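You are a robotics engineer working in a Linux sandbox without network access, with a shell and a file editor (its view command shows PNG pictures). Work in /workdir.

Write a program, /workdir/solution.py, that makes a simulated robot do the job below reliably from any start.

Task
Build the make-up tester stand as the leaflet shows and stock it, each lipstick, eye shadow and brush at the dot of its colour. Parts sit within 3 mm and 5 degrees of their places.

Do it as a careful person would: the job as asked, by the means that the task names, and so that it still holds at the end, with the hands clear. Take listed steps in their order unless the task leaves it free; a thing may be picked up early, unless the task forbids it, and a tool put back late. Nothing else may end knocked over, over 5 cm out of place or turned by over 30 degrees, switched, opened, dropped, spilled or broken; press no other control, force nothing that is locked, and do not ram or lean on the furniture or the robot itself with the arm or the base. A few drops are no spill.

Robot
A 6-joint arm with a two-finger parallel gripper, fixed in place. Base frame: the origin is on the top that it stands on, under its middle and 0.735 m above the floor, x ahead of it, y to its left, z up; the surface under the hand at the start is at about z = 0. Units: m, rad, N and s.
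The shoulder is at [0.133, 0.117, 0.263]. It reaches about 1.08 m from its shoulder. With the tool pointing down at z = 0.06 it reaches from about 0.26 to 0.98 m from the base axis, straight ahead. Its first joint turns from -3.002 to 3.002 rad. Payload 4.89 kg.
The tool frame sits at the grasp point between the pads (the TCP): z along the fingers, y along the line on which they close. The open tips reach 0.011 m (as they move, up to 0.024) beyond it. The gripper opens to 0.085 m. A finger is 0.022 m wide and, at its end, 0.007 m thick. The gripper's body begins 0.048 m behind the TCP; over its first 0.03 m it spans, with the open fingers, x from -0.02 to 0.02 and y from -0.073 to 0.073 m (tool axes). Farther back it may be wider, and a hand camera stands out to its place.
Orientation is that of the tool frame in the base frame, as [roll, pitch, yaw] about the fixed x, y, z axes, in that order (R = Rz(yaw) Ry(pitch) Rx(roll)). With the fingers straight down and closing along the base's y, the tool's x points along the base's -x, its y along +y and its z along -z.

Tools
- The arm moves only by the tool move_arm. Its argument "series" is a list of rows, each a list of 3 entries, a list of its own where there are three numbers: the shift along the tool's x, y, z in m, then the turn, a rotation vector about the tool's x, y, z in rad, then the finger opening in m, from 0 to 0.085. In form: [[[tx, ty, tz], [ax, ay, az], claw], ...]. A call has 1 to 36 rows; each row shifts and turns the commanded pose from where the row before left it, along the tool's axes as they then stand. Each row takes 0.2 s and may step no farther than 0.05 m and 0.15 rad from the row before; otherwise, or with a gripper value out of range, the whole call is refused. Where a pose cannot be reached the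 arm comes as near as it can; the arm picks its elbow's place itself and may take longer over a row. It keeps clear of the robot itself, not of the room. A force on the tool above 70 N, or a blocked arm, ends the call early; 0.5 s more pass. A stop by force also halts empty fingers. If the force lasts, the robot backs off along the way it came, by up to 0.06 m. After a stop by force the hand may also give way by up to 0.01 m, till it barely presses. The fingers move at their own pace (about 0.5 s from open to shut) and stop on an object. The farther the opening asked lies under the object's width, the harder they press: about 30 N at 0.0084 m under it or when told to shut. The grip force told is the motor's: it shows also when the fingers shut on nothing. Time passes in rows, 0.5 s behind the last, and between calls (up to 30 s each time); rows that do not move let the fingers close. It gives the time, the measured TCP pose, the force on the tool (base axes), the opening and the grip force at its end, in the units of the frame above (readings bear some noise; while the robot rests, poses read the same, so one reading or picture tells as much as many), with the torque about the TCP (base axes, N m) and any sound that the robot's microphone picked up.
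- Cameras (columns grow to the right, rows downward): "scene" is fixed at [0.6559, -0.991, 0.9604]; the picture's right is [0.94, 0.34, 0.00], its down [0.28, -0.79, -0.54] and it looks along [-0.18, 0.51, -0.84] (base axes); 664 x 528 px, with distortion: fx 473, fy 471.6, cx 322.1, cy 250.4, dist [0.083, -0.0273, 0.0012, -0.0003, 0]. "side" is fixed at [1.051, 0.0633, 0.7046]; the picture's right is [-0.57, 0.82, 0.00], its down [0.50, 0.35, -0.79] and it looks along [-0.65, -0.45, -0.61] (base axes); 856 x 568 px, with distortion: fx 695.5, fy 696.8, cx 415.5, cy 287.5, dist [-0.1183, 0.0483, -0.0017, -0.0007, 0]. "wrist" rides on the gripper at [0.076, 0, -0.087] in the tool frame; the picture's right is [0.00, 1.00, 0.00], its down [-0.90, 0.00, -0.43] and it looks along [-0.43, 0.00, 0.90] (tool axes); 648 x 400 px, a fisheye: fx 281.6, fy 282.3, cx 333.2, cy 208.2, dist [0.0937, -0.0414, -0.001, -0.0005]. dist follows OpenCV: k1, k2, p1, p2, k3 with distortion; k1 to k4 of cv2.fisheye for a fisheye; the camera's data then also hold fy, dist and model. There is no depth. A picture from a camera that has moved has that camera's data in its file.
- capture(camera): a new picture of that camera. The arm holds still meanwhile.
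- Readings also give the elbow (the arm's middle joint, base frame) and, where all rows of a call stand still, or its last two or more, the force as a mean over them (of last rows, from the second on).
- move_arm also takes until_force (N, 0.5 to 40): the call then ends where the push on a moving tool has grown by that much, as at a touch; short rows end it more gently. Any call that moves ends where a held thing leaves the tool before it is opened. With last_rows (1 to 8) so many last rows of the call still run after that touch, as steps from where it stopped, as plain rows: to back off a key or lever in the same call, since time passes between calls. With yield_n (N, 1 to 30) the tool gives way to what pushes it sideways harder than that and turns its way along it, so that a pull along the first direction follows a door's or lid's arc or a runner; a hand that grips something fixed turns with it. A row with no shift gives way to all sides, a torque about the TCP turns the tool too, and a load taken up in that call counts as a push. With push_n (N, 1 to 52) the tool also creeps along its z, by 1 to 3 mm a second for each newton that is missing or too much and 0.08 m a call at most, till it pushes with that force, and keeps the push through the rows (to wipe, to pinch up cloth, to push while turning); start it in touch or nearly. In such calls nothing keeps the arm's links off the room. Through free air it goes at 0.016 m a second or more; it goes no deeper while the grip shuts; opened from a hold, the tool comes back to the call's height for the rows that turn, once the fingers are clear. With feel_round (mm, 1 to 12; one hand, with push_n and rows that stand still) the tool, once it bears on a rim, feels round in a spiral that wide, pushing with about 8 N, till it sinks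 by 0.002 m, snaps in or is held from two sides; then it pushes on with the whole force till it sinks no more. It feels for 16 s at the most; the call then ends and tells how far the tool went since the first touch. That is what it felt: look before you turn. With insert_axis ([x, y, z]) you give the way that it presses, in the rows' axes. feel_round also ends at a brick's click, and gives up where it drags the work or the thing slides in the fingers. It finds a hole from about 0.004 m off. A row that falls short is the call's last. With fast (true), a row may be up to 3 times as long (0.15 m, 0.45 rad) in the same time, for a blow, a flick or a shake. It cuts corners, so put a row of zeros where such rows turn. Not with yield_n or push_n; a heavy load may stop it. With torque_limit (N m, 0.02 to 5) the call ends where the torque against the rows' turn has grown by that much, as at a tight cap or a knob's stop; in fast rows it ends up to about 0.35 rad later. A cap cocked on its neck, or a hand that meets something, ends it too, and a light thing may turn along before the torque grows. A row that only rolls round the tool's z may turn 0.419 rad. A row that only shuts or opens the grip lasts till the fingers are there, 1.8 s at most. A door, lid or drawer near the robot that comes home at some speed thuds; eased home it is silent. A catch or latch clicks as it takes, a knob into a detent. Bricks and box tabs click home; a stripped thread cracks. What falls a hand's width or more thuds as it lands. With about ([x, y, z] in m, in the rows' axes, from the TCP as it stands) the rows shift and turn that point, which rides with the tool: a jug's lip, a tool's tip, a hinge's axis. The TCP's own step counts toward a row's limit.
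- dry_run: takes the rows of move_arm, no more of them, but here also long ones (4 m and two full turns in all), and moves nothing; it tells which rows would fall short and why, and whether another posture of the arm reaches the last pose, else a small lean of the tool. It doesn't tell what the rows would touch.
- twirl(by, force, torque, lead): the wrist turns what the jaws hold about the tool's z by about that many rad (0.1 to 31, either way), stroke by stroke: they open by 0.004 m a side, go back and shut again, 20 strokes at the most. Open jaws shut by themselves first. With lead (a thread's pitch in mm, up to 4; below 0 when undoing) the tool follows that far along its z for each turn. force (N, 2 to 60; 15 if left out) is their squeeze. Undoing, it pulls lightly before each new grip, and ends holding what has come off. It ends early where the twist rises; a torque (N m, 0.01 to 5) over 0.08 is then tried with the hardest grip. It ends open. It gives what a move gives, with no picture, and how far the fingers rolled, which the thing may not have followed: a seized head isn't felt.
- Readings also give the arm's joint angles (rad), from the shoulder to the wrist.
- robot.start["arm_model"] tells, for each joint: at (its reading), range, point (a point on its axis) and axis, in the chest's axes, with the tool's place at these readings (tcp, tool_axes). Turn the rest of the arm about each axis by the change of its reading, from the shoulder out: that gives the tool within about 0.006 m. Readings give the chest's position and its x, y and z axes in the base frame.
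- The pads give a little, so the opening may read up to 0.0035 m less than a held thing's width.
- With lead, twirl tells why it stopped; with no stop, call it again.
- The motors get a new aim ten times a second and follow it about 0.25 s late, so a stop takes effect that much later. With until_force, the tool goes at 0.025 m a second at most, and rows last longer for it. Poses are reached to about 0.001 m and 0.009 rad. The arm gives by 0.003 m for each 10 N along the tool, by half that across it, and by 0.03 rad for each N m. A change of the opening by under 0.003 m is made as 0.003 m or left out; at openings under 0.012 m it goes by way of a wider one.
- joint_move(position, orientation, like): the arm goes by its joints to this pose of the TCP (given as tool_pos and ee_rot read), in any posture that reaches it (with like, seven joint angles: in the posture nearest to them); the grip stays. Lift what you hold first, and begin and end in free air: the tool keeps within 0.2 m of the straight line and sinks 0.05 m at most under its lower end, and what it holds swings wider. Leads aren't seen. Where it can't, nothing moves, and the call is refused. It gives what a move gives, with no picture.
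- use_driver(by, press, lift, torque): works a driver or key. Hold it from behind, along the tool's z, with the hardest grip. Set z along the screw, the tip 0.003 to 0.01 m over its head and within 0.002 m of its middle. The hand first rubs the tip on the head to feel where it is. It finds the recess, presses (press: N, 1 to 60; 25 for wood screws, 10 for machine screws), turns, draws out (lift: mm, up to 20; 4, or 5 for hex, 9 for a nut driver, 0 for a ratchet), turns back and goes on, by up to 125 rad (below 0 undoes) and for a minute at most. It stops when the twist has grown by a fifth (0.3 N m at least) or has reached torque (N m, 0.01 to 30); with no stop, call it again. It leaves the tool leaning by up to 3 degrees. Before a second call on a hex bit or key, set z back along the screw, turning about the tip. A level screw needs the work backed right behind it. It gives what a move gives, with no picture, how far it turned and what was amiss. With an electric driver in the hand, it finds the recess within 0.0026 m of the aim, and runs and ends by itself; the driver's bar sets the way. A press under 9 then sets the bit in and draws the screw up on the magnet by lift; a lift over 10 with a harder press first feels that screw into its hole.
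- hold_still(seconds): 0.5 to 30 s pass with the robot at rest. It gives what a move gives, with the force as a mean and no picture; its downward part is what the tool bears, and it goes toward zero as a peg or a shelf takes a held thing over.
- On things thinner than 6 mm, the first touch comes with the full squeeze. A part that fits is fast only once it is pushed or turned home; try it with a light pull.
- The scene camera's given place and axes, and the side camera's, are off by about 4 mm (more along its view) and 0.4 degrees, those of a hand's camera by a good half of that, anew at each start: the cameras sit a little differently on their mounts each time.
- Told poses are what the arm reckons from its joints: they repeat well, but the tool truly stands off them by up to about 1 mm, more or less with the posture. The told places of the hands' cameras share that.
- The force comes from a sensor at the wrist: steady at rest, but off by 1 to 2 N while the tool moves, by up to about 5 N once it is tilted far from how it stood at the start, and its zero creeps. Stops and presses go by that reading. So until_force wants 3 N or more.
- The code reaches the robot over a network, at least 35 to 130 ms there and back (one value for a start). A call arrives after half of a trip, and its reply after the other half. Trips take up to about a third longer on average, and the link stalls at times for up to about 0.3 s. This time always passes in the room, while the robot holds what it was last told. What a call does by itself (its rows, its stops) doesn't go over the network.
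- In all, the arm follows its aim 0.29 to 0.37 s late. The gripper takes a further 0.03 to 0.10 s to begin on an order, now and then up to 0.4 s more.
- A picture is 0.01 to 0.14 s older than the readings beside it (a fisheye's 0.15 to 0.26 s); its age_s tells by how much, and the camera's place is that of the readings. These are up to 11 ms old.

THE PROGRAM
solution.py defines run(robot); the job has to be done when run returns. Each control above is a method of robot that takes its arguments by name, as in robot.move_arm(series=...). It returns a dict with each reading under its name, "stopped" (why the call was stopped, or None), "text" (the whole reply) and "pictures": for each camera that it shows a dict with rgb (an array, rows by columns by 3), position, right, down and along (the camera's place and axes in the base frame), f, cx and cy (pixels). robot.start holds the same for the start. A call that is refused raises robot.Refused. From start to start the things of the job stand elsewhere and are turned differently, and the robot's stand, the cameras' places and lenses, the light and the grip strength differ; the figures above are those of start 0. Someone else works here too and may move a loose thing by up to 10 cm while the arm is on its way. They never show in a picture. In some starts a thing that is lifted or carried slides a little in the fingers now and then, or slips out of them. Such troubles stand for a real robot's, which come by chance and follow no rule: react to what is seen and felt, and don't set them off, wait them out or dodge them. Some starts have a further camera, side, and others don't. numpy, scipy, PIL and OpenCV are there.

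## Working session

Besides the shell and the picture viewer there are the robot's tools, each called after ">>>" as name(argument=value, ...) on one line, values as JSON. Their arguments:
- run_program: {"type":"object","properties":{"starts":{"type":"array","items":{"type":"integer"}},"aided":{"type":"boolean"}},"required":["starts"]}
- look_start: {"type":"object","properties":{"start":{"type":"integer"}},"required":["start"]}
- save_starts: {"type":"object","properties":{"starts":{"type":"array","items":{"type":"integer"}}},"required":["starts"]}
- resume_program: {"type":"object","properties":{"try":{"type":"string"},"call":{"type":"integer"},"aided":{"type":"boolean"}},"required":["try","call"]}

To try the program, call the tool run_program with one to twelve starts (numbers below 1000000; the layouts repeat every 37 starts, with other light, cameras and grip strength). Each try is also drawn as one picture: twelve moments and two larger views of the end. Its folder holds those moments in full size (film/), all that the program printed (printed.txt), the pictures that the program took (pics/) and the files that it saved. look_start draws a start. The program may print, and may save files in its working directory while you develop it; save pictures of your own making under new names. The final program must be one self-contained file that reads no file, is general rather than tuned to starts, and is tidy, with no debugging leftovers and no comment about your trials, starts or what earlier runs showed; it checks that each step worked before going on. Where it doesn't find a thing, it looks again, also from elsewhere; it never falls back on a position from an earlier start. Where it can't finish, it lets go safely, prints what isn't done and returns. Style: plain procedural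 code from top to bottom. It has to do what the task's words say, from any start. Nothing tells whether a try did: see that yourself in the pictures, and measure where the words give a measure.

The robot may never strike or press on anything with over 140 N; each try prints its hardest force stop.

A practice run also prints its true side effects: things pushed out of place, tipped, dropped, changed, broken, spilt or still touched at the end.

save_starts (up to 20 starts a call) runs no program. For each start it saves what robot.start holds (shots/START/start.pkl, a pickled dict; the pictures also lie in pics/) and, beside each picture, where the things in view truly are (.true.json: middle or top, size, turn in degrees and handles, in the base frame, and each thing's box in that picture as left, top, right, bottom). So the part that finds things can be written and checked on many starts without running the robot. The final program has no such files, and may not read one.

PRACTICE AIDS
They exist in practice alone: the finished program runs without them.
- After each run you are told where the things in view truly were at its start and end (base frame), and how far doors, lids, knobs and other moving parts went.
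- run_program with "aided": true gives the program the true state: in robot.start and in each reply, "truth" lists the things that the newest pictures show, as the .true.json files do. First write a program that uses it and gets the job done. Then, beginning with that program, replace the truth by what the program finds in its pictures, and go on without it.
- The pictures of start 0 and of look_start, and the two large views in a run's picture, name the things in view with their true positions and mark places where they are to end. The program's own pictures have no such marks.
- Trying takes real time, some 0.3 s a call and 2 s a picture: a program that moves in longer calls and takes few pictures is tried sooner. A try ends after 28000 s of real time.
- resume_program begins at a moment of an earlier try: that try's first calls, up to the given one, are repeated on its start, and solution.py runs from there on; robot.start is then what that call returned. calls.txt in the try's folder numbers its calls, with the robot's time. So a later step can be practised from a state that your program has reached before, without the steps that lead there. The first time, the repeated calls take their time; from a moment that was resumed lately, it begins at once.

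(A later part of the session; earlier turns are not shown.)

View /workdir/v/a.png

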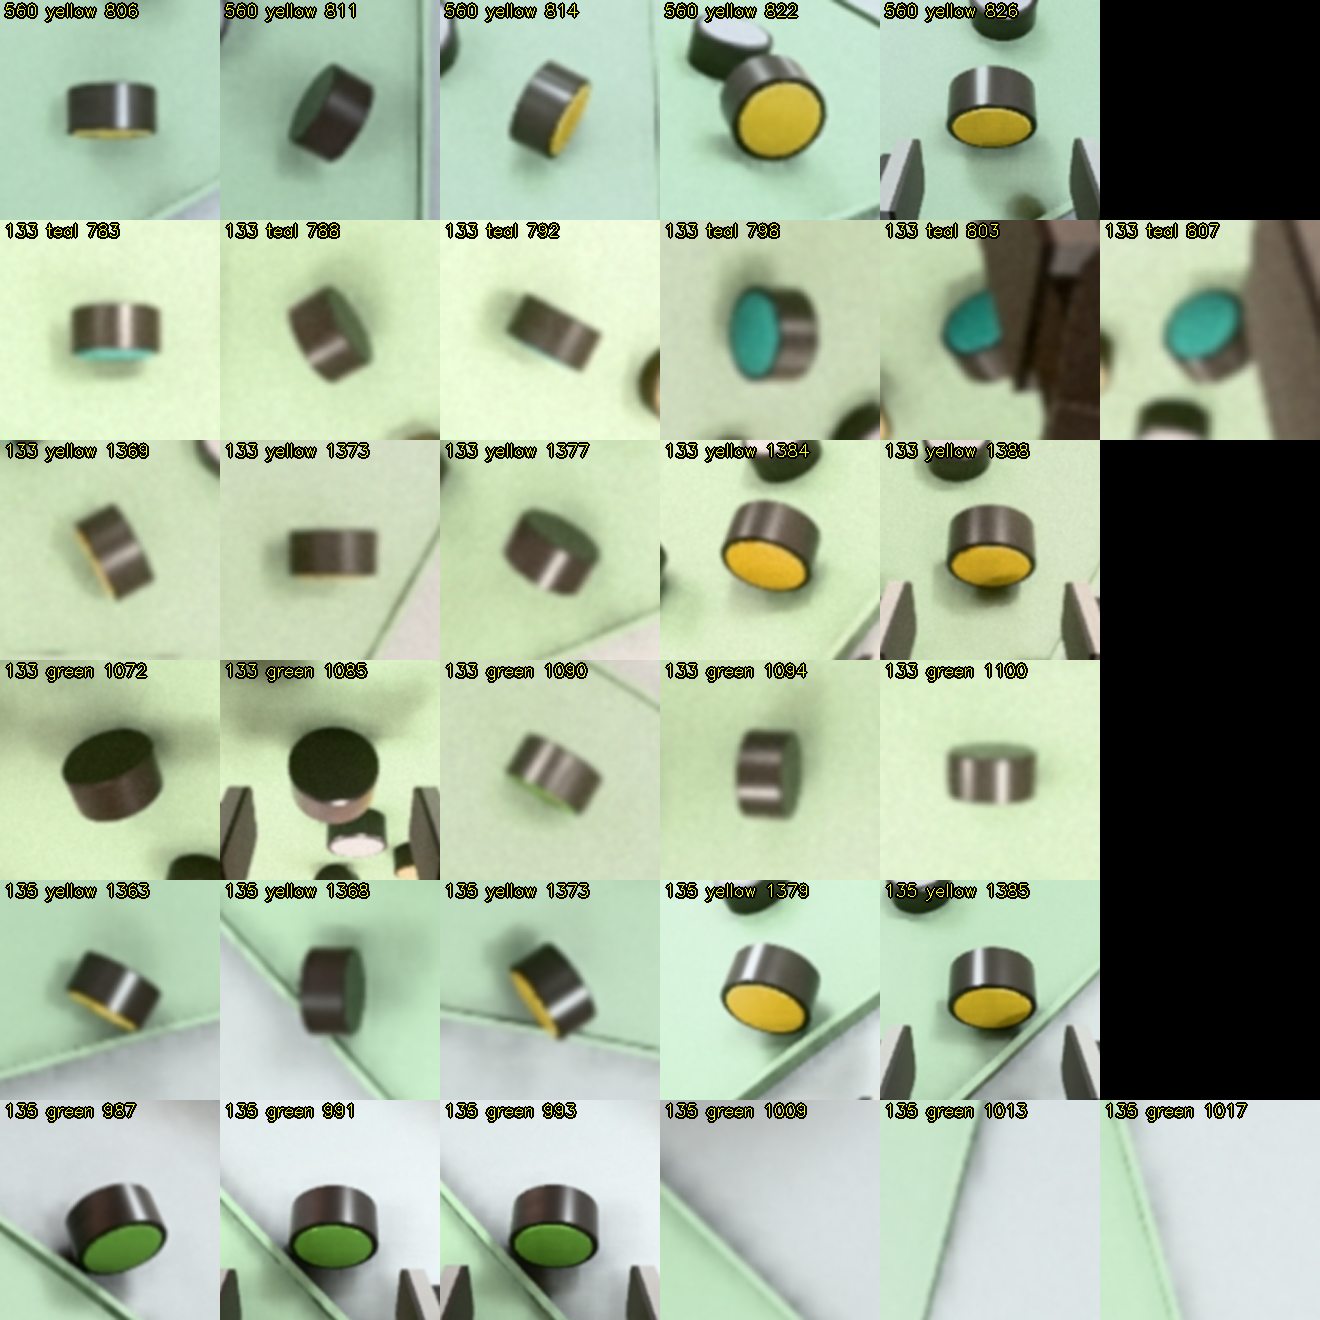

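```bash
cd /workdir && wc -l src/*.py && cat src/c_things.py src/f_find.py
```

```text
    84 src/a_head.py
   101 src/b_blocks.py
   153 src/b_shapes.py
   104 src/c_things.py
   218 src/d_camera.py
   105 src/e_arm.py
   170 src/f_find.py
   176 src/g_plan.py
   338 src/h_look.py
   118 src/i_grip.py
   397 src/j_work.py
    87 src/k_leaflet.py
    13 src/y_start.py
    76 src/z_run.py
  2140 total


# ------------------------------------------------------------------ the things of the job

LIPSTICK_COLOURS = {"beige": [(222, 178, 128), (242, 196, 168)], "pink": [(234, 144, 148), (244, 168, 180)],
                    "orange": [(236, 136, 88), (250, 162, 140)], "red": [(202, 62, 45), (238, 80, 78)],
                    "purple": [(140, 84, 112), (195, 90, 164)], "brown": [(122, 90, 60), (172, 108, 80)]}
SHADOW_COLOURS = {"blue": (150, 186, 246), "teal": (125, 243, 238), "green": (190, 243, 140),
                  "yellow": (248, 228, 178), "grey": (243, 236, 232)}
BRUSH_COLOURS = {"eye": (64, 106, 160), "blush": (214, 134, 150), "bronzer": (40, 33, 29)}
BRUSH_SIZES = {"eye": (10, 10.4, 6.4, 114.5), "blush": (12.4, 17.6, 10, 125), "bronzer": (14.4, 24.6, 14, 134)}
HOLE, CASE, GOLD, HAIR = (11, 5, 4), (80, 78, 76), (140, 98, 43), (148, 110, 85)
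SALMON, PAPER = (240, 182, 168), (240, 234, 218)
DARK_LINE = None
BARS = ("riser", "header")


def spots(colour, width, points):
    """Points of a thing that show a colour, in patches of about this width."""
    return SimpleNamespace(colour=colour, width=width * MM, points=np.array(points, float).reshape(-1, 3) * MM)


def on_axis(*heights):
    return [(0, 0, z) for z in heights]


def resting(shape, axes):
    """The pose in which a shape lies on the ground at the origin when it is turned like this."""
    return pose_of(-Z * bottom_of(placed(pose_of(axes=axes), shape.blocks)), axes)


def make_thing(name, kind, shape, looks, period, falls=(), seat=None):
    """The period is the turn about its z axis that leaves the thing the same; 0 for a round thing."""
    return SimpleNamespace(name=name, kind=kind, shape=shape, looks=looks, period=period, seat=seat,
                           rests=[np.eye(4)] + [resting(shape, axes) for axes in falls],
                           points=block_points(shape.blocks, 0.007), pose=None, last=None, holder=NOTHING,
                           members=[], shades=None, failed_grips=[], lost=False, done=False, seen=False)


def make_leaflet():
    discs = [(80, 115, 175), (60, 155, 140), (110, 155, 60), (222, 182, 62)]
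    looks = [spots(c, 15, (59 + 21.5 * i, 0, 24)) for i, c in enumerate(discs)]
    looks += [spots((218, 145, 112), 12, [(x, 0, 72) for x in (58, 80, 105, 128)]),
              spots((85, 70, 55), 14, [(-70, 0, 237), (-40, 0, 231), (55, 0, 51), (130, 0, 51)]),
              spots((125, 122, 112), 25, [(x, 0, 286) for x in range(-185, 135, 40)]),
              spots(PAPER, 200, [(x, 0, z) for x in (-180, -20, 20, 185) for z in (25, 70)]
                    + [(x, 0, 300) for x in (-190, -100, 0, 100, 190)])]
    leaflet = make_thing("leaflet", "leaflet", leaflet_shape(), looks, 2 * np.pi)
    leaflet.rests = [LEAFLET_LEAN]
    return leaflet


def make_base():
    wells = [(135, 175, 235), (110, 228, 222), (178, 225, 125), (244, 215, 150)]
    dots = [(240, 205, 175), (246, 175, 185), (248, 165, 120), (240, 115, 110), (180, 115, 175), (175, 130, 105)]
    looks = [spots(c, 15, (*at, WELL_FLOOR)) for c, at in zip(wells, WELLS)]
    looks += [spots(c, 12, (*at, BASE_TOP)) for c, at in zip(dots, LIPSTICK_DOTS)]
    looks += [spots((125, 118, 105), 14, [(*at, BASE_TOP) for at in POST_HOLES + BRUSH_HOLES]),
              spots(PAPER, 200, [(x, y, BASE_TOP) for x in (-128, 90) for y in (-30, 40, 74)])]
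    return make_thing("base", "base", base_shape(), looks, 2 * np.pi)


def make_stand(base, built):
    """The base with some parts built on it, as one thing."""
    stand = make_base()
    stand.members = [base] + built
    for part in built:
        stand.shape.edges = np.vstack([stand.shape.edges, part.shape.edges + np.r_[part.seat[:3, 3], np.zeros(9)]])
        stand.shape.opaque = np.vstack([stand.shape.opaque, placed(part.seat, part.shape.opaque)])
        for i, at in enumerate(WELLS[:4]):
            if length(part.seat[:2, 3] / MM - at) < 1:
                stand.looks[i] = spots(part.looks[0].colour, 30, carried(part.seat, part.looks[0].points) / MM)
    return stand


def make_parts():
    """The parts in the leaflet's order, each with its seat in the base's frame."""
    def seat(at, height):
        return upright(at[0] * MM, at[1] * MM, height * MM)

    side, face = turn(Y * np.pi / 2), turn(X * np.pi / 2)
    looks = [spots(HOLE, 19, [(x + dx, 0, 26) for x in np.roll(RISER_HOLES, 3) for dx in (0, -3, 3)])]
    parts = [make_thing("riser", "riser", riser_shape(), looks, np.pi, [face, side], seat((ROW_X, 8), 16.8))]
    for (name, (case, stick)), x in zip(LIPSTICK_COLOURS.items(), RISER_HOLES):
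        looks = [spots(case, 17, on_axis(20, 5, 12, 28, 35)), spots(stick, 12, on_axis(56, 60, 64, 69))]
        parts.append(make_thing(name + " lipstick", "lipstick", lipstick_shape(), looks, 0, [side],
                                seat((ROW_X + x, 8), 30)))
    for (name, colour), at in zip(SHADOW_COLOURS.items(), WELLS):
        looks = [spots(colour, 30, np.vstack([np.zeros(3), circle(6) * 11]) + Z * 18.2),
                 spots(DARK_LINE, 4, circle(12) * 16.7 + Z * 16)]
        falls = [turn(Y * np.pi), side]
        parts.append(make_thing(name + " eye shadow", "shadow", shadow_shape(), looks, 0, falls, seat(at, 17)))
    for name, at in zip(("left post", "right post"), POST_HOLES):
        looks = [spots(GOLD, 18, on_axis(80, 32, 45, 60, 95, 110, 122, 130))]
        parts.append(make_thing(name, "post", post_shape(), looks, np.pi, [side, face], seat(at, 4.8)))
    parts.append(make_thing("mirror", "mirror", mirror_shape(), [], np.pi, seat=seat((ROW_X, 63), BASE_TOP)))
    looks = [spots(SALMON, 22, [(0, 0, 16)] + [(x, y, z) for x in (-93, -60, -25, 25, 60, 93)
                                               for y, z in ((-7, 10), (7, 10), (0, 25))])]
    parts.append(make_thing("header", "header", header_shape(), looks, np.pi, [face, side], seat((ROW_X, 63), 128.3)))
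    for (name, colour), at in zip(BRUSH_COLOURS.items(), BRUSH_HOLES):
        _, head, _, tall = size = BRUSH_SIZES[name]
        looks = [spots(colour, 11, on_axis(55, 30, 42, 66, 76)), spots(HAIR, head, on_axis(106, tall - 7))]
        parts.append(make_thing(name + " brush", "brush", brush_shape(*size), looks, 0, [side], seat(at, 5)))
    return parts


# ------------------------------------------------------------------ finding things by their colours

def tones(colours):
    """Redness, blueness and brightness on a logarithmic scale."""
    red, green, blue = np.moveaxis(np.log(np.asarray(colours, np.float32) + 25), -1, 0)
    return np.stack([red - green, blue - (red + green) / 2, (red + green + blue) / 3], -1)


def colour_match(seen, colour):
    """How well tones agree with a colour, from 0 to 1. Glare and shade make it paler or darker, seldom another hue."""
    wanted = tones(colour)
    strength = length(wanted[:2])
    way = wanted[:2] / max(strength, 1e-6)
    off = seen - wanted
    paler, other, darker = off[..., :2] @ way, off[..., :2] @ (way[1], -way[0]), off[..., 2]
    grain = 0.05 + 5 / np.exp(wanted[2])
    return np.exp(-0.5 * ((paler / (grain + 0.3 * strength)) ** 2 + (other / (grain + 0.1 * strength)) ** 2
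                          + (darker / (0.7 - 0.12 * (wanted[2] - 1.5))) ** 2)).astype(np.float32)


def colour_map(view, look):
    """How well each pixel has a colour, less how well its wide surroundings have it too."""
    key, size = (look.colour, look.width), (int(5 * look.width * view.focal[0] / max(view.pose[2, 3], 0.15)) | 1,) * 2
    if key not in view.maps and look.colour is DARK_LINE:
        light = view.tones[..., 2]
        view.maps[key] = np.clip((cv2.blur(light, size) - cv2.erode(light, np.ones((3, 3)))) / 0.3, 0, 1)
    elif key not in view.maps:
        match = colour_match(view.tones, look.colour)
        view.maps[key] = match - cv2.blur(match, size) if look.width < 0.1 else 0.5 * match
    return view.maps[key]


def colour_score(views, looks, poses):
    """The mean colour match of a thing's spots at each of many poses."""
    total, count = 0, 0
    for look in looks:
        points = np.einsum("nij,pj->npi", poses[:, :3, :3], look.points) + poses[:, None, :3, 3]
        for view in views:
            pixels = project(view, points)
            seen = sample(view.clear, pixels)
            total, count = total + (sample(colour_map(view, look), pixels) * seen).sum(1), count + seen.sum(1)
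    return total / (count + 0.15 * sum(len(look.points) for look in looks))


def laid_out(places, rest, anchor):
    """Poses of a resting thing from rows of x, y, z and yaw; x and y are those of its anchor point."""
    poses = np.tile(np.eye(4), (len(places), 1, 1))
    poses[:, :3, :3] = Rotation.from_rotvec(places[:, 3:] * Z).as_matrix()
    poses[:, :3, 3] = places[:, :3]
    return poses @ shifted(rest, -carried(rest, anchor) * (1, 1, 0))


def spread_best(scores, places, spacing, count):
    """The indices of the best scores, no two of them at nearly the same place."""
    chosen, scores = [], scores.copy()
    while len(chosen) < count and scores.max() > 0:
        chosen.append(scores.argmax())
        scores[length(places - places[chosen[-1]]) < spacing] = 0
    return np.array(chosen, int)


def candidates(views, thing, rest, middle, radius, screens, decks=NOTHING, count=4):
    """The likeliest poses of a thing at rest near a place, on the table or on a deck, with their colour scores."""
    found, step = [], max(0.003, thing.looks[0].width / (5 if thing.period else 8))
    span = np.arange(-radius, radius, step)
    grid = np.stack(np.meshgrid(span + middle[0], span + middle[1], [0.002], [0.0]), -1).reshape(-1, 4)
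    for deck in decks:
        grid[length(nearest_in(deck, grid[:, :3]) - grid[:, :3]) < 1e-6, 2] = deck[2] + deck[14]
    lever = np.ptp(thing.points @ rest[:3, :3].T, axis=0)[:2].max() / 2
    period = thing.period if rest[2, 2] > 0.5 else 2 * np.pi
    yaws = np.arange(0, period, max(0.05, step / lever)) if period else np.zeros(1)
    for look in thing.looks[:4] if thing.seat is None else thing.looks[:1]:
        anchor = look.points[0]
        points = grid[:, :3] + Z * carried(rest, anchor)[2]
        pixels = [project(view, points) for view in views]
        seen = [sample(view.clear, p) for view, p in zip(views, pixels)]
        shown = [sample(colour_map(view, look), p) if period else colour_match(sample(view.tones, p), look.colour)
                 for view, p in zip(views, pixels)]
        scores = (np.array(shown) * seen).sum(0) / (sum(seen) + 0.3)
        good = np.flatnonzero(scores > 0.08)
        good = good[sum(in_sight(view, points[good], screens) * 1 for view in views) >= len(views) / 2]
        if not len(good):
            continue
        if period:
            good = good[spread_best(scores[good], grid[good], 2 * step, 12 if thing.seat is None else 90)]
        places = (grid[good, None] + yaws[:, None] * (0, 0, 0, 1)).reshape(-1, 4)
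        poses = laid_out(places, rest, anchor)
        for place in places[spread_best(colour_score(views, thing.looks, poses), poses[:, :3, 3], 0.015, count)]:
            steps = np.stack(np.meshgrid(*[[0, -1, 1]] * 2, [0], [0, -1, 1] if period else [0]), -1).reshape(-1, 4)
            for size in (2, 2, 1, 1, 1, 0.5, 0.5, 0.25):
                tried = place + steps * size * step / (1, 1, 1, lever)
                scores = colour_score(views, thing.looks, laid_out(tried, rest, anchor))
                place = tried[scores.argmax()]
            found.append((scores.max(), laid_out(place[None], rest, anchor)[0]))
    if not found:
        return []
    scores, poses = map(np.array, zip(*found))
    return [(scores[i], poses[i]) for i in spread_best(scores, poses[:, :3, 3], 0.012, count)]


def painted(thing):
    return [look for look in thing.looks if look.colour is not DARK_LINE]


def tones_shown(views, thing, pose, screens):
    """For each of a thing's colours, the tones of those of its spots that are in sight at a pose."""
    shown = []
    for look in painted(thing):
        points, found = carried(pose, look.points), [np.empty((0, 3))]
        for view in views:
            seen = in_sight(view, points, screens)
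            for own in placed(pose, thing.shape.opaque):
                seen &= (length(nearest_in(own, points) - points) < 1e-4) | ~hidden_by(own, points, view.pose[:3, 3])
            found.append(sample(view.tones, project(view, points[seen])))
        shown.append(np.vstack(found))
    return shown


def lit(looks, power):
    """Some looks in a glare, or with a power under 1 in the shade."""
    return [look if look.colour is DARK_LINE else
            spots(tuple(paled(look.colour, power)), look.width / MM, look.points / MM) for look in looks]


def guises(thing, pose):
    """A thing as it may look at a pose.

    A fallen eye shadow shows its case. If another part has fallen or has never shown, glare may make it look paler.
    """
    choices = [thing.looks]
    if thing.kind == "shadow" and not is_upright(pose):
        case = spots(CASE, 30, np.vstack([np.zeros(3), circle(4) * 11]) + Z * 4)
        choices = [[case] + lit(painted(thing), 0.4) * int(pose[2, 2] > -0.5)]
    elif thing.lost and not (is_upright(pose) and thing.shades is not None):
        choices.append(lit(thing.looks, 1.8))
    return [SimpleNamespace(**{**vars(thing), "looks": looks}) for looks in choices]


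def colour_proof(views, thing, pose, screens):
    """How well the worst of a thing's colours shows at a pose."""
    return max(min([(colour_match(seen, look.colour).sum() + 0.5) / (len(seen) + 0.5)
                    for seen, look in zip(tones_shown(views, guise, pose, screens), painted(guise))], default=0.3)
               for guise in guises(thing, pose))


def plate_candidates(views, thing, middle, radius, count=20):
    """The likeliest poses of an upright plate with no colour of its own: where all views agree on its upper edge."""
    (long, _, high), step = np.ptp(thing.points, axis=0), 0.0012
    span = np.arange(-radius, radius, step)
    grid = np.stack(np.meshgrid(span + middle[0], span + middle[1], [high + 0.003]), -1)[:, :, 0]
    slopes = []
    for view in views:
        pixels = project(view, grid)
        slopes.append((slopes_of(cv2.GaussianBlur(sample(view.image, pixels), (0, 0), 0.8)),
                       cv2.erode(sample(view.clear, pixels), np.ones((7, 7)))))
    best, yaws, half = np.zeros(grid.shape[:2]), np.zeros(grid.shape[:2]), int(long / step / 2)
    for yaw in np.arange(0, np.pi, 0.025):
        c, s = np.cos(yaw), np.sin(yaw)
        factors = np.float32(squares(np.array([-s, c])) - 4 * squares(np.array([c, s])))
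        edges = [cv2.dilate(np.sqrt(np.clip(m @ factors / 16, 0, 1)), np.ones((3, 3))) * seen + 0.7 * (1 - seen)
                 for m, seen in slopes]
        agreed = np.prod(edges, 0) * (sum(seen for _, seen in slopes) > 1.5)
        ruler, end = np.zeros((2 * half + 1,) * 2, np.float32), np.int32(np.round([c * half, s * half]))
        cv2.line(ruler, half - end, half + end, 1)
        score = cv2.filter2D(agreed, -1, ruler / ruler.sum(), borderType=cv2.BORDER_CONSTANT)
        yaws[score > best], best = yaw, np.maximum(best, score)
    best, yaws, grid = best.ravel(), yaws.ravel(), grid.reshape(-1, 3)
    return [(best[i], upright(*grid[i, :2], 0.003, yaws[i])) for i in spread_best(best, grid, 0.01, count)]
```

```bash
cd /workdir && cat src/j_work.py src/z_run.py dev/exp8.py dev/final.py
```

```text
# ------------------------------------------------------------------ taking a part

def seat_of(job, part):
    """Where a part belongs, given how the things that are to hold it stand."""
    pose = job.base.pose @ part.seat
    if part.kind == "lipstick":
        holes = carried(job.riser.pose, np.outer(RISER_HOLES, X * MM))
        pose[:2, 3] = holes[length(holes - pose[:3, 3]).argmin(), :2]
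    if part.kind in ("mirror", "header"):
        left, right = (carried(post.pose, Z * 0.13) for post in job.posts)
        pose = upright(*(left + right)[:2] / 2, pose[2, 3], np.arctan2(right[1] - left[1], right[0] - left[0]))
    return pose


def depth_of(part):
    return GRIPS[part.kind][4] * MM


def side_view(job, pose, point):
    """A picture of a point with the hand turned as at a pose, but from another side than from there; or None."""
    ahead = length(point - carried(pose, job.camera[:3, 3]))
    places = [pose @ pose_of((x * (ahead + back), y * (ahead + back), -back)) for back in (0.03, 0.06, 0.09, 0.13)
              for x, y in ((-0.3, 0.4), (-0.3, -0.4), (0, 0.5), (0, -0.5), (-0.5, 0))]
    free = room(places, job.gap, obstacles(job), load_blocks(job))
    for place in [place for place, gap in zip(places, free) if gap > 0.012 and within_easy_reach(place)][:4]:
        if travel(job, place):
            return snapshot(job)
    return view_from_above(job, point, 0.26)


def plan_detour(job, part):
    """A plan to set a part down where one has been taken from, so that it can go from there to its seat; or None.

    It is turned on the table; a bar that lies on its side is stood on its end, an upturned eye shadow on its rim.
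    """
    pose, world, plans = part.pose, obstacles(job, [part])[1:], []
    rest = part.rests[2] if part.kind in (*BARS, "shadow") and not is_upright(pose) else pose
    rest = shifted(rest, -middle_of(part, rest) * (1, 1, 0) - Z * bottom_of(placed(rest, part.shape.blocks)))
    yaws = np.arange(0, 6.28, np.pi / 6 if part.period or not is_upright(pose) else 7)
    targets = np.reshape([upright(*place[:2], 0.004, yaw) @ rest for place in job.vacated for yaw in yaws], (-1, 4, 4))
    free = clearance(placed(targets, part.shape.blocks), world, 0.06)
    usable = [(cost, tool, width) for cost, tool, width in grips(part) if access_to_take(job, part, tool, width)]
    for target in targets[np.argsort(-free, kind="stable")][:min(48, (free > 0.02).sum())] if usable else ():
        plan = plan_carry(job, part, target, 0, usable)
        part.pose = target
        onward = plan and plan_carry(job, part, seat_of(job, part), depth_of(part))
        part.pose = pose
        if onward:
            plans.append((plan.cost + onward.cost, plan))
            if plans[-1][0] - usable[0][0] < 1.5 + 0.5 * len(plans):
                break
    return min(plans, key=lambda pair: pair[0])[1] if plans else None


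def choose_plan(job, part):
    """The plan to carry a part to its seat, or else to a better place to take it from; or None."""
    plan = plan_carry(job, part, seat_of(job, part), depth_of(part))
    if plan is not None:
        plan.direct = True
    elif part.kind not in HOLDERS or not is_upright(part.pose):
        plan = plan_detour(job, part)
        note("detour", plan is not None)
    return plan


def come_near(job, part):
    """Bring the open hand to just before a part and measure the part from there. Returns the plan, or None."""
    views = []
    for _ in range(5):
        plan, expected = choose_plan(job, part), middle_of(part)
        if plan is None:
            note("no plan")
            part.pose = None
            return None
        start = backed(part.pose @ plan.tool, stand_off(part, np.eye(4), plan.tool))
        job.gap = plan.opening if views else max(plan.opening, 0.05)
        if views and not travel(job, start):
            note("no way")
            part.failed_grips.append(plan.grip)
            return None
        views = views[:1] + [snapshot(job) if views else side_view(job, start, expected)]
        is_seen = views[-1] is not None and confirm(job, views[-1:], part)
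        is_moved = is_seen and length(middle_of(part) - expected) > 0.009
        if not is_seen or len(views) > 1 and not is_moved and not confirm(job, views, part):
            part.pose = None
            return None
        check_neighbours(job, views[-1:], part)
        views = [] if is_moved else views
        if len(views) > 1 and length(middle_of(part) - expected) < 0.004:
            note("plan", part.name, plan.cost, np.degrees(angle_between(plan.tool[:3, 2], -Z)), plan.tool[:3, 3] * 1000, plan.opening, "at", part.pose[:3, 3] * 1000, part.pose[:2, 2])
            return plan
    return None


def hold_after_closing(job, part, plan):
    """How a part sits in the fingers once they have turned it flat to the pads and centred it."""
    hold = inverse(job.hand) @ part.pose
    normal = hold[:3, :3] @ (np.round(plan.tool[:3, 1]) if part.period else plan.tool[:3, 1])
    hold = pose_of(axes=turn(np.cross(normal, Y))) @ hold
    return shifted(hold, -Y * carried(hold, part.shape.blocks[0, :3])[1])


def close_in(job, part, grip):
    """Bring the open fingers to a grip; returns why they stopped short, or None.

    If the back of a finger meets a neighbour on the last stretch, they go in again a little to the freer side.
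    """
    stop = move(job, [backed(grip, 0.004)], until_force=5) or move(job, [grip], until_force=5)
    sides = [shifted(grip, grip[:3, 1] * way) for way in (0.002, -0.002)]
    if stop and apart(job.hand, grip)[0] < 0.012:
        side = sides[room(sides, job.gap, obstacles(job, [part])[1:]).argmax()]
        note("aside", (inverse(grip) @ job.hand)[:3, 3] * 1000, (side - grip)[:3, 3] * 1000)
        move(job, [backed(job.hand, 0.006), backed(side, apart(job.hand, grip)[0] + 0.006)], rest=4)
        stop = move(job, [side], until_force=7)
    return stop


def take(job, part, plan):
    """Close in on a part, grip it and lift it clear; says whether it is in the hand."""
    grip, start = part.pose @ plan.tool, job.hand
    move(job, [backed(grip, stand_off(part, np.eye(4), plan.tool))])
    unloaded = job.reading["wrist_force"][2]
    stop = close_in(job, part, grip)
    if not stop:
        move(job, gap=plan.width - SQUEEZE, rest=4)
    note("grip", stop, (inverse(grip) @ job.hand)[:3, 3] * 1000, job.reading["finger_gap"], job.reading["grasp_force"], job.reading["wrist_force"])
    if not stop and holds(job) and -0.0045 < job.reading["finger_gap"] - plan.width < 0.0025:
        job.load, job.hold, grip = part, hold_after_closing(job, part, plan), job.hand
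        way_out = (grip @ job.hold)[:3, 2] if is_upright(part.pose) else Z
        move(job, [shifted(grip, way_out * GRIPS[part.kind][3] * MM)], step=0.008, rest=3)
        note("lifted", job.reading["finger_gap"], job.reading["wrist_force"][2] - unloaded)
        if holds(job) and unloaded - job.reading["wrist_force"][2] < 3.2:
            job.vacated += [middle_of(part)] * (part.kind not in HOLDERS)
            return True
        if holds(job):
            move(job, [grip], until_force=10)
        else:
            start = shifted(job.hand, Z * 0.01)
        job.load = None
    move(job, gap=max(plan.opening, job.reading["finger_gap"] + 0.006 * holds(job)), rest=3)
    move(job, [start], step=0.015)
    part.pose, part.lost = None, True
    part.failed_grips.append(plan.grip)
    return False


# ------------------------------------------------------------------ setting a part in its place

# Where to try again, in millimetres: along the pads, where the hold is least certain, and across them.
SEARCH = [(0, 0)] * 3 + [(2, 0), (-2, 0), (0, 1.5), (0, -1.5), (4, 0), (-4, 0), *product((2.5, -2.5), (2, -2))]


def level_axes(hand):
    """Along the pads on the level, across them, and up."""
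    return np.array([unit(np.cross(hand[:3, 1], Z)), hand[:3, 1], Z]).T


def measure_hold(job, view, hold, doubt):
    """Measure how the part sits in the fingers, near the expected hold.

    It is taken to have turned between the pads if that fits better by more than the doubt.
    """
    part, axes = job.load, level_axes(job.hand)
    job.hold, view.load = hold, NOTHING
    if part.kind != "mirror":
        kept, turned = (fit_shape([view], part.shape, job.hand @ hold, [0.001, 0.001, 1e-4, 0.004, swing, 0.004],
                                  reaches, axes=axes, pivot=inverse(hold)[:3, 3])
                        for swing, reaches in ((0.004, (6, 4, 3, 2, 2)), (0.08, (24, 16, 10, 6, 4, 3, 2, 2))))
        note("hold", *[np.r_[(f.pose - job.hand @ hold)[:3, 3] @ axes * 1000, np.degrees(turn_of(f.pose[:3, :3] @ (job.hand @ hold)[:3, :3].T) @ axes), f.share, f.support].round(2) for f in (kept, turned)])
        job.hold = inverse(job.hand) @ (turned if turned.share > kept.share + doubt else kept).pose
    view.load = placed(job.hand, load_blocks(job))


def measure_hosts(job, views, part):
    """Measure the base and whatever else is to hold a part; says whether the base is where it was."""
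    hosts = [job.base] + {"lipstick": [job.riser], "mirror": job.posts, "header": job.posts}.get(part.kind, [])
    for host in hosts:
        lean, shift = (0.02, 0.0005) if host.kind == "post" else (1e-4, 0.003)
        freedom = [shift, shift, 1e-4, lean, lean, 0.015]
        fit = fit_shape(views, host.shape, host.pose, freedom, (8, 5, 3, 2, 2), screens_for(job, host))
        note("host", host.name, (fit.pose - host.pose)[:3, 3] * 1000, np.degrees(turn_of(fit.pose[:3, :3] @ host.pose[:3, :3].T)), fit.share, fit.support)
        if fit.share > 0.35:
            settle(job, host, fit.pose)
        elif host is job.base and (fit.share > 0 or part.kind != "lipstick"):
            return False
    return True


def find_base(job):
    """Find the base again, together with what is built on it."""
    stand, place = make_stand(job.base, [part for part in job.parts if part.done]), job.base.pose[:3, 3]
    for distance in (0.36, 0.45):
        if stand.pose is None:
            find_things(job, views_of(job, place, distance), [stand], place, 0.25)
    if stand.pose is None:
        find_from_afar(job, stand)
    settle(job, job.base, stand.pose)


def held_over(job, seat, height):
    """The hand's pose at which the part in it is this high over a seat."""
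    return shifted(seat, Z * height) @ inverse(job.hold)


def height_over(job, seat):
    return (job.hand @ job.hold)[2, 3] - seat[2, 3]


def carry_over(job, seat, height):
    """Carry the part to over a place, if there is room high enough for it to have slid down in the fingers."""
    goals = (held_over(job, seat, height + spare) for spare in (0.032, 0.022, 0.012))
    return any(within_easy_reach(goal) and travel(job, goal) for goal in goals)


def aim(job, part, plan, hold):
    """Carry the part over its seat and measure both from there; returns the seat, or None."""
    for _ in range(3):
        seat, views = seat_of(job, part) @ plan.spin, []
        for side in (-1, 1) if part.kind in ("mirror", "header") else ():
            if travel(job, held_over(job, seat, depth_of(part) + 0.014) @ pose_of((-0.09, side * 0.045, -0.05))):
                views.append(snapshot(job))
        if not carry_over(job, seat, depth_of(part)):
            return None
        view = snapshot(job)
        measure_hold(job, view, hold, 0.09)
        if measure_hosts(job, views + [view], part):
            return seat_of(job, part) @ plan.spin
        find_base(job)
    return None


def lower(job, seat, force, least=-0.008):
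    """Lower the part towards a seat until it bears; returns how far it is still above the seat."""
    move(job, [held_over(job, seat, least)], until_force=force)
    note("touch", force, bool(job.reading["stopped"]), (inverse(seat) @ job.hand @ job.hold)[:3, 3] * 1000, job.reading["wrist_force"], job.reading["ft_torque"])
    return height_over(job, seat)


def lead_in(job, seat, depth):
    """Lower the part into a seat, with a firmer push once it is past the rim; returns how far it is still above it."""
    if not move(job, [held_over(job, seat, depth + 0.008)], until_force=4):
        move(job, [held_over(job, seat, depth + 0.004)], until_force=4)
    left = height_over(job, seat) if job.reading["stopped"] else lower(job, seat, 4)
    if 0.0015 < left < depth - 0.0012:
        left = lower(job, shifted(job.hand @ job.hold, -Z * left), 12)
    return left


def feel_slide(job, seat, depth):
    """Set the part on the rim beside its seat and lift it again; returns how far it has slid down in the fingers."""
    sides = [shifted(seat, job.hand[:3, 1] * (way, way, 0)) for way in (0.0055, -0.0055)]
    free = room([held_over(job, side, depth) for side in sides], job.reading["finger_gap"], obstacles(job))
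    move(job, [held_over(job, sides[free.argmax()], height_over(job, seat))])
    slide = lower(job, sides[free.argmax()], 4, depth - 0.002) - depth + 0.0005
    move(job, [shifted(job.hand, Z * 0.012)], step=0.008, rest=4)
    note("slide", slide * 1000)
    return slide


def insert(job, part, plan):
    """Lead the part into its seat, trying round about if it meets the rim; says whether it is down on the floor.

    The mirror goes in so deep that a slide in the fingers cannot be mistaken for a touch on the rim.
    """
    depth, hold, deep = depth_of(part), job.hold, part.kind == "mirror"
    seat = aim(job, part, plan, hold)
    for attempt, (along, across) in enumerate(SEARCH):
        if seat is None or not holds(job):
            return False
        left = lead_in(job, shifted(seat, level_axes(job.hand) @ (along, across, 0) * MM), depth)
        if not holds(job) or -0.005 < left < (0.04 if deep else min(depth - 0.0025, 0.004)):
            return holds(job)
        rise = max(0.006, np.clip(left, 0, 0.035) + depth + 0.005 - left)
        move(job, [shifted(job.hand, Z * rise)], step=0.008, rest=4)
        slide = left - depth if deep or not holds(job) else feel_slide(job, seat, depth)
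        hold = shifted(hold, -slide * job.hand[2, :3]) if slide > 0.003 else hold
        view = snapshot(job)
        measure_hold(job, view, hold, np.inf if attempt else 0.03)
        seat = seat_of(job, part) @ plan.spin if measure_hosts(job, [view], part) else aim(job, part, plan, hold)
    return False


def let_go(job, opening):
    """Open the fingers a little and draw them back from the part."""
    part = job.load
    settle(job, part, job.hand @ job.hold)
    away = stand_off(part, part.pose, job.hand)
    move(job, gap=opening, rest=4)
    job.load = None
    move(job, [backed(job.hand, away)], step=0.012)


def note_drop(job):
    """The part has left the fingers: it is to be looked for under the hand."""
    part, job.load = job.load, None
    part.last, part.pose, part.lost = job.hand @ job.hold, None, True
    note("DROP", part.name, part.last[:3, 3])
    move(job, [shifted(job.hand, Z * 0.02)])


def set_down(job, place, opening):
    """Set the part in the hand down at a place, or else where it is."""
    depth = GRIPS[job.load.kind][3] * MM - 0.01
    if not carry_over(job, place, depth):
        place = shifted(job.hand @ job.hold, -Z * lowest(job, job.hand))
    if holds(job):
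        lead_in(job, place, depth)
        let_go(job, opening)
    else:
        note_drop(job)


# ------------------------------------------------------------------ checking a step

def fit_in_seat(job, views, part, pose):
    """Fit a part that is near a pose in its seat. A brush's glossy handle mirrors the base, so it is left out."""
    screens = np.vstack([screens_for(job, part)] + [placed(pose, [rod(12, (0, 76))])] * (part.kind == "brush"))
    freedom = [0.001, 0.001, 0.002, 0.01, 0.01, 0.01 if part.period else 1e-4]
    fit = fit_shape(views, part.shape, pose, freedom, (4, 3, 2, 2), screens)
    fit.proof = colour_proof(views, part, fit.pose, screens)
    fit.score = (fit.share + 0.25 * fit.proof) * (fit.support > 0.08)
    return fit


def sits(job, views, part):
    """Whether the pictures show a part down in its seat; if so, that is noted."""
    seat = seat_of(job, part)
    fit = fit_in_seat(job, views, part, seat)
    off, tilt = middle_of(part, fit.pose) - middle_of(part, seat), apart(seat, fit.pose)[1]
    note("sits?", part.name, off * 1000, np.degrees(tilt), fit.proof, fit.share, fit.support)
    part.seen = fit.score > 0.5 and np.abs(off).max() < (0.0013 if part is job.riser else 0.0025) and tilt < 0.02
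    if part.seen:
        settle(job, part, seat)
    return part.seen


def leans(job, views, part):
    """Whether the pictures show a brush leaning on the rim of its hole; if so, its pose is noted."""
    poses = [seat_of(job, part) @ pose_of(axes=turn(way * 0.07)) for way in circle(10)]
    fit = max((fit_in_seat(job, views, part, pose) for pose in poses), key=lambda fit: fit.score)
    note("leans?", part.name, fit.pose[:3, 2], fit.score)
    if fit.score > 0.55:
        settle(job, part, fit.pose)
    return fit.score > 0.55


def check_seat(job, part, views):
    """Look whether a part that was felt to be home sits in its seat; if it clearly is elsewhere, it is not done."""
    for distance in (None, 0.22, 0.28):
        views = views_of(job, middle_of(part), distance) if distance else views
        if not measure_hosts(job, views, part):
            find_base(job)
        if sits(job, views, part):
            return True
    seat, part.done, part.lost = seat_of(job, part), False, True
    if not (part.kind == "brush" and leans(job, views, part)):
        if not confirm(job, views, part):
            part.pose = None
            look_over(job, seat[:3, 3])
        if part.pose is not None and measure(job, views_of(job, middle_of(part), 0.24), part, part.pose).share < 0.6:
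            part.pose = None
    if part.pose is None or length(middle_of(part) - middle_of(part, seat)) < 0.0025 and is_upright(part.pose):
        note("unseen", part.name, part.pose is None)
        part.done = True
        settle(job, part, seat)
    return part.done


def put_in(job, part):
    """Find a part, take it, set it in its seat and look at it there; it is tried again if any of this fails."""
    for _ in range(6):
        if part.pose is None:
            survey(job, [part])
            if part.pose is not None and part.kind in BARS and part.lost:
                find_right_side(job, part)
        if part.done or part.pose is None:
            return
        plan = come_near(job, part)
        if plan is None or not take(job, part, plan):
            continue
        if plan.direct and insert(job, part, plan):
            part.done = True
            let_go(job, plan.release)
            views = [snapshot(job), side_view(job, job.hand, middle_of(part))]
            check_seat(job, part, [view for view in views if view is not None])
        elif not holds(job):
            note_drop(job)
            seat = seat_of(job, part)
            if length((part.last - seat)[:2, 3]) < 0.015:
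                part.done = sits(job, views_of(job, middle_of(part, seat), 0.24), part)
        elif plan.direct:
            part.failed_grips.append(plan.grip)
            set_down(job, part.last, plan.opening)
        else:
            set_down(job, plan.target @ plan.spin, plan.release)


def prepare(job):
    """Find the large things, make room for the arm, measure the camera and find the parts."""
    find_from_afar(job, job.leaflet)
    job.table = upright(*job.leaflet.pose[:2, 3], 0, yaw_of(job.leaflet.pose))
    find_from_afar(job, job.base)
    rise_over_leaflet(job)
    note("leaflet afar", job.leaflet.pose[:3, 3])
    slide_leaflet(job, place_aside)
    note("leaflet", None if job.leaflet_home is None else job.leaflet_home[:3, 3], job.leaflet.pose[:3, 3])
    calibrate(job)
    survey(job, job.parts)


def order_cost(job, parts):
    """How awkward the grips are if some parts are put in in this order."""
    poses, total = [part.pose for part in parts], 0
    for part in [part for part in parts if part.pose is not None]:
        plan = plan_carry(job, part, seat_of(job, part), depth_of(part))
        total += 100 if plan is None else plan.cost ** 2
        part.pose = seat_of(job, part)
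    for part, pose in zip(parts, poses):
        part.pose = pose
    return total


def best_order(job, parts):
    """The order of the parts of one step in which they are least in each other's way."""
    return min(permutations(parts), key=lambda order: order_cost(job, order)) if 1 < len(parts) < 4 else parts


def build(job):
    """Do the leaflet's steps in their order, then look over the whole stand and mend what is amiss."""
    for _ in range(3):
        for _, step in groupby(job.parts, lambda part: part.kind):
            parts = list(step)
            for _ in range(2):
                for part in best_order(job, [part for part in parts if not part.done]):
                    note("=====", part.name)
                    put_in(job, part)
            if not all(part.done for part in parts):
                raise RuntimeError("a step of the leaflet could not be finished")
        note("===== inspection")
        views = views_of(job, carried(job.base.pose, Z * 0.05), 0.33, 3)
        measure_hosts(job, views, job.riser)
        uppermost = [part for part in job.parts if part.kind not in ("riser", "post", "mirror")]
        if all([sits(job, views, part) or check_seat(job, part, views) for part in uppermost]):
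            return


def tidy_up(job):
    """Set down what is still in the hand, return the leaflet and lift the hand clear."""
    if job.load is not None:
        set_down(job, job.load.last, job.reading["finger_gap"] + 0.012)
    if job.leaflet_home is not None:
        slide_leaflet(job, place_back)
    clear = raised(job.hand, max(0, 0.22 - lowest(job, job.hand)))
    if clear is not None:
        travel(job, clear)


def run(robot):
    job = start_job(robot)
    for steps in ((prepare, build), (tidy_up,)):
        try:
            for step in steps:
                step(job)
        except Exception as trouble:
            note("TRACE", __import__("traceback").format_exc())
            print("Stopped:", trouble)
    left = [part.name for part in job.parts if not part.done]
    unseen = [part.name for part in job.parts if part.done and not part.seen]
    print("Not done: " + ", ".join(left) if left else "The stand is built and stocked.")
    if unseen:
        print("Felt to be home, but not seen there: " + ", ".join(unseen))

_choose = choose_plan
def turn_to(job, g, rest):
    global choose_plan
    def forced(job, part):
        m = middle_of(part); r = shifted(rest, -middle_of(part, rest) * (1, 1, 0))
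        use = [(c, t, w) for c, t, w in grips(part) if access_to_take(job, part, t, w)]
        plans = [plan_carry(job, part, upright(*m[:2], 0.004, y) @ r, 0, use) for y in np.arange(0, 6.28, np.pi / 6)] if use else []
        plans = [p for p in plans if p]
        return min(plans, key=lambda p: p.cost) if plans else None
    choose_plan = forced; g.lost = True
    plan = come_near(job, g); ok = plan is not None and take(job, g, plan)
    if ok: set_down(job, plan.target @ plan.spin, plan.release)
    choose_plan = _choose
    return ok
def run(robot):
    job = start_job(robot)
    try:
        prepare(job)
        put_in(job, job.riser)
        for p in job.parts[1:7]: put_in(job, p)
        S = [p for p in job.parts if p.kind == 'shadow']
        for k, g in enumerate(S):
            note('===== FLIP', g.name)
            if g.pose is None: survey(job, [g])
            ok = turn_to(job, g, g.rests[2])
            if ok and k % 2 == 0: ok = turn_to(job, g, g.rests[1])
            was = None if g.pose is None else round(g.pose[2, 2]); g.pose = None; t0 = job.reading['t']
            note('===== RECOVER', g.name)
            put_in(job, g); print(g.name, ok, was, g.done, g.seen, round(job.reading['t'] - t0))
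        tidy_up(job)
    finally: save()
import glob,re,ast,sys
src=''.join(open(f).read() for f in sorted(glob.glob('/workdir/src/*.py')))
src=''.join(l for l in src.splitlines(True) if not re.match(r'\s*note\(',l))
src=re.sub(r'\n{4,}','\n\n\n',src).rstrip()+'\n'
src=re.sub(r'([^\n])\n\n(# -{20})',r'\1\n\n\n\2',src)
ast.parse(src); assert not re.search(r'\bnote\(',src)
out=sys.argv[1] if len(sys.argv)>1 else '/workdir/solution.py'
open(out,'w').write(src)
for i,l in enumerate(src.splitlines(),1):
    if len(l)>120: print('long',i,len(l),l.strip()[:70])
names=[n.name for n in ast.parse(src).body if isinstance(n,ast.FunctionDef)]+[t.id for n in ast.parse(src).body if isinstance(n,ast.Assign) for x in n.targets for t in ast.walk(x) if isinstance(t,ast.Name)]
print('unused',[n for n in names if len(re.findall(r'\b'+n+r'\b',src))<2],len(src.splitlines()),'lines')
import builtins
T=ast.parse(src); top=set(names)|set(dir(builtins))|{a.asname or a.name for n in T.body if isinstance(n,(ast.Import,ast.ImportFrom)) for a in n.names}
for f in [n for n in T.body if isinstance(n,ast.FunctionDef)]:
    st={n.id for n in ast.walk(f) if isinstance(n,ast.Name) and isinstance(n.ctx,ast.Store)}|{n.arg for n in ast.walk(f) if isinstance(n,ast.arg)}|{n.name for n in ast.walk(f) if isinstance(n,(ast.FunctionDef,ast.ExceptHandler)) and n is not f}
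    ld={n.id for n in ast.walk(f) if isinstance(n,ast.Name) and isinstance(n.ctx,ast.Load)}
    if st-ld-{'_'}: print(f.name,'unused local',st-ld-{'_'})
    if ld-st-top: print(f.name,'UNDEFINED',ld-st-top)
    sh=st&set(n.name for n in T.body if isinstance(n,ast.FunctionDef))
    if sh: print(f.name,'shadows',sh)
```

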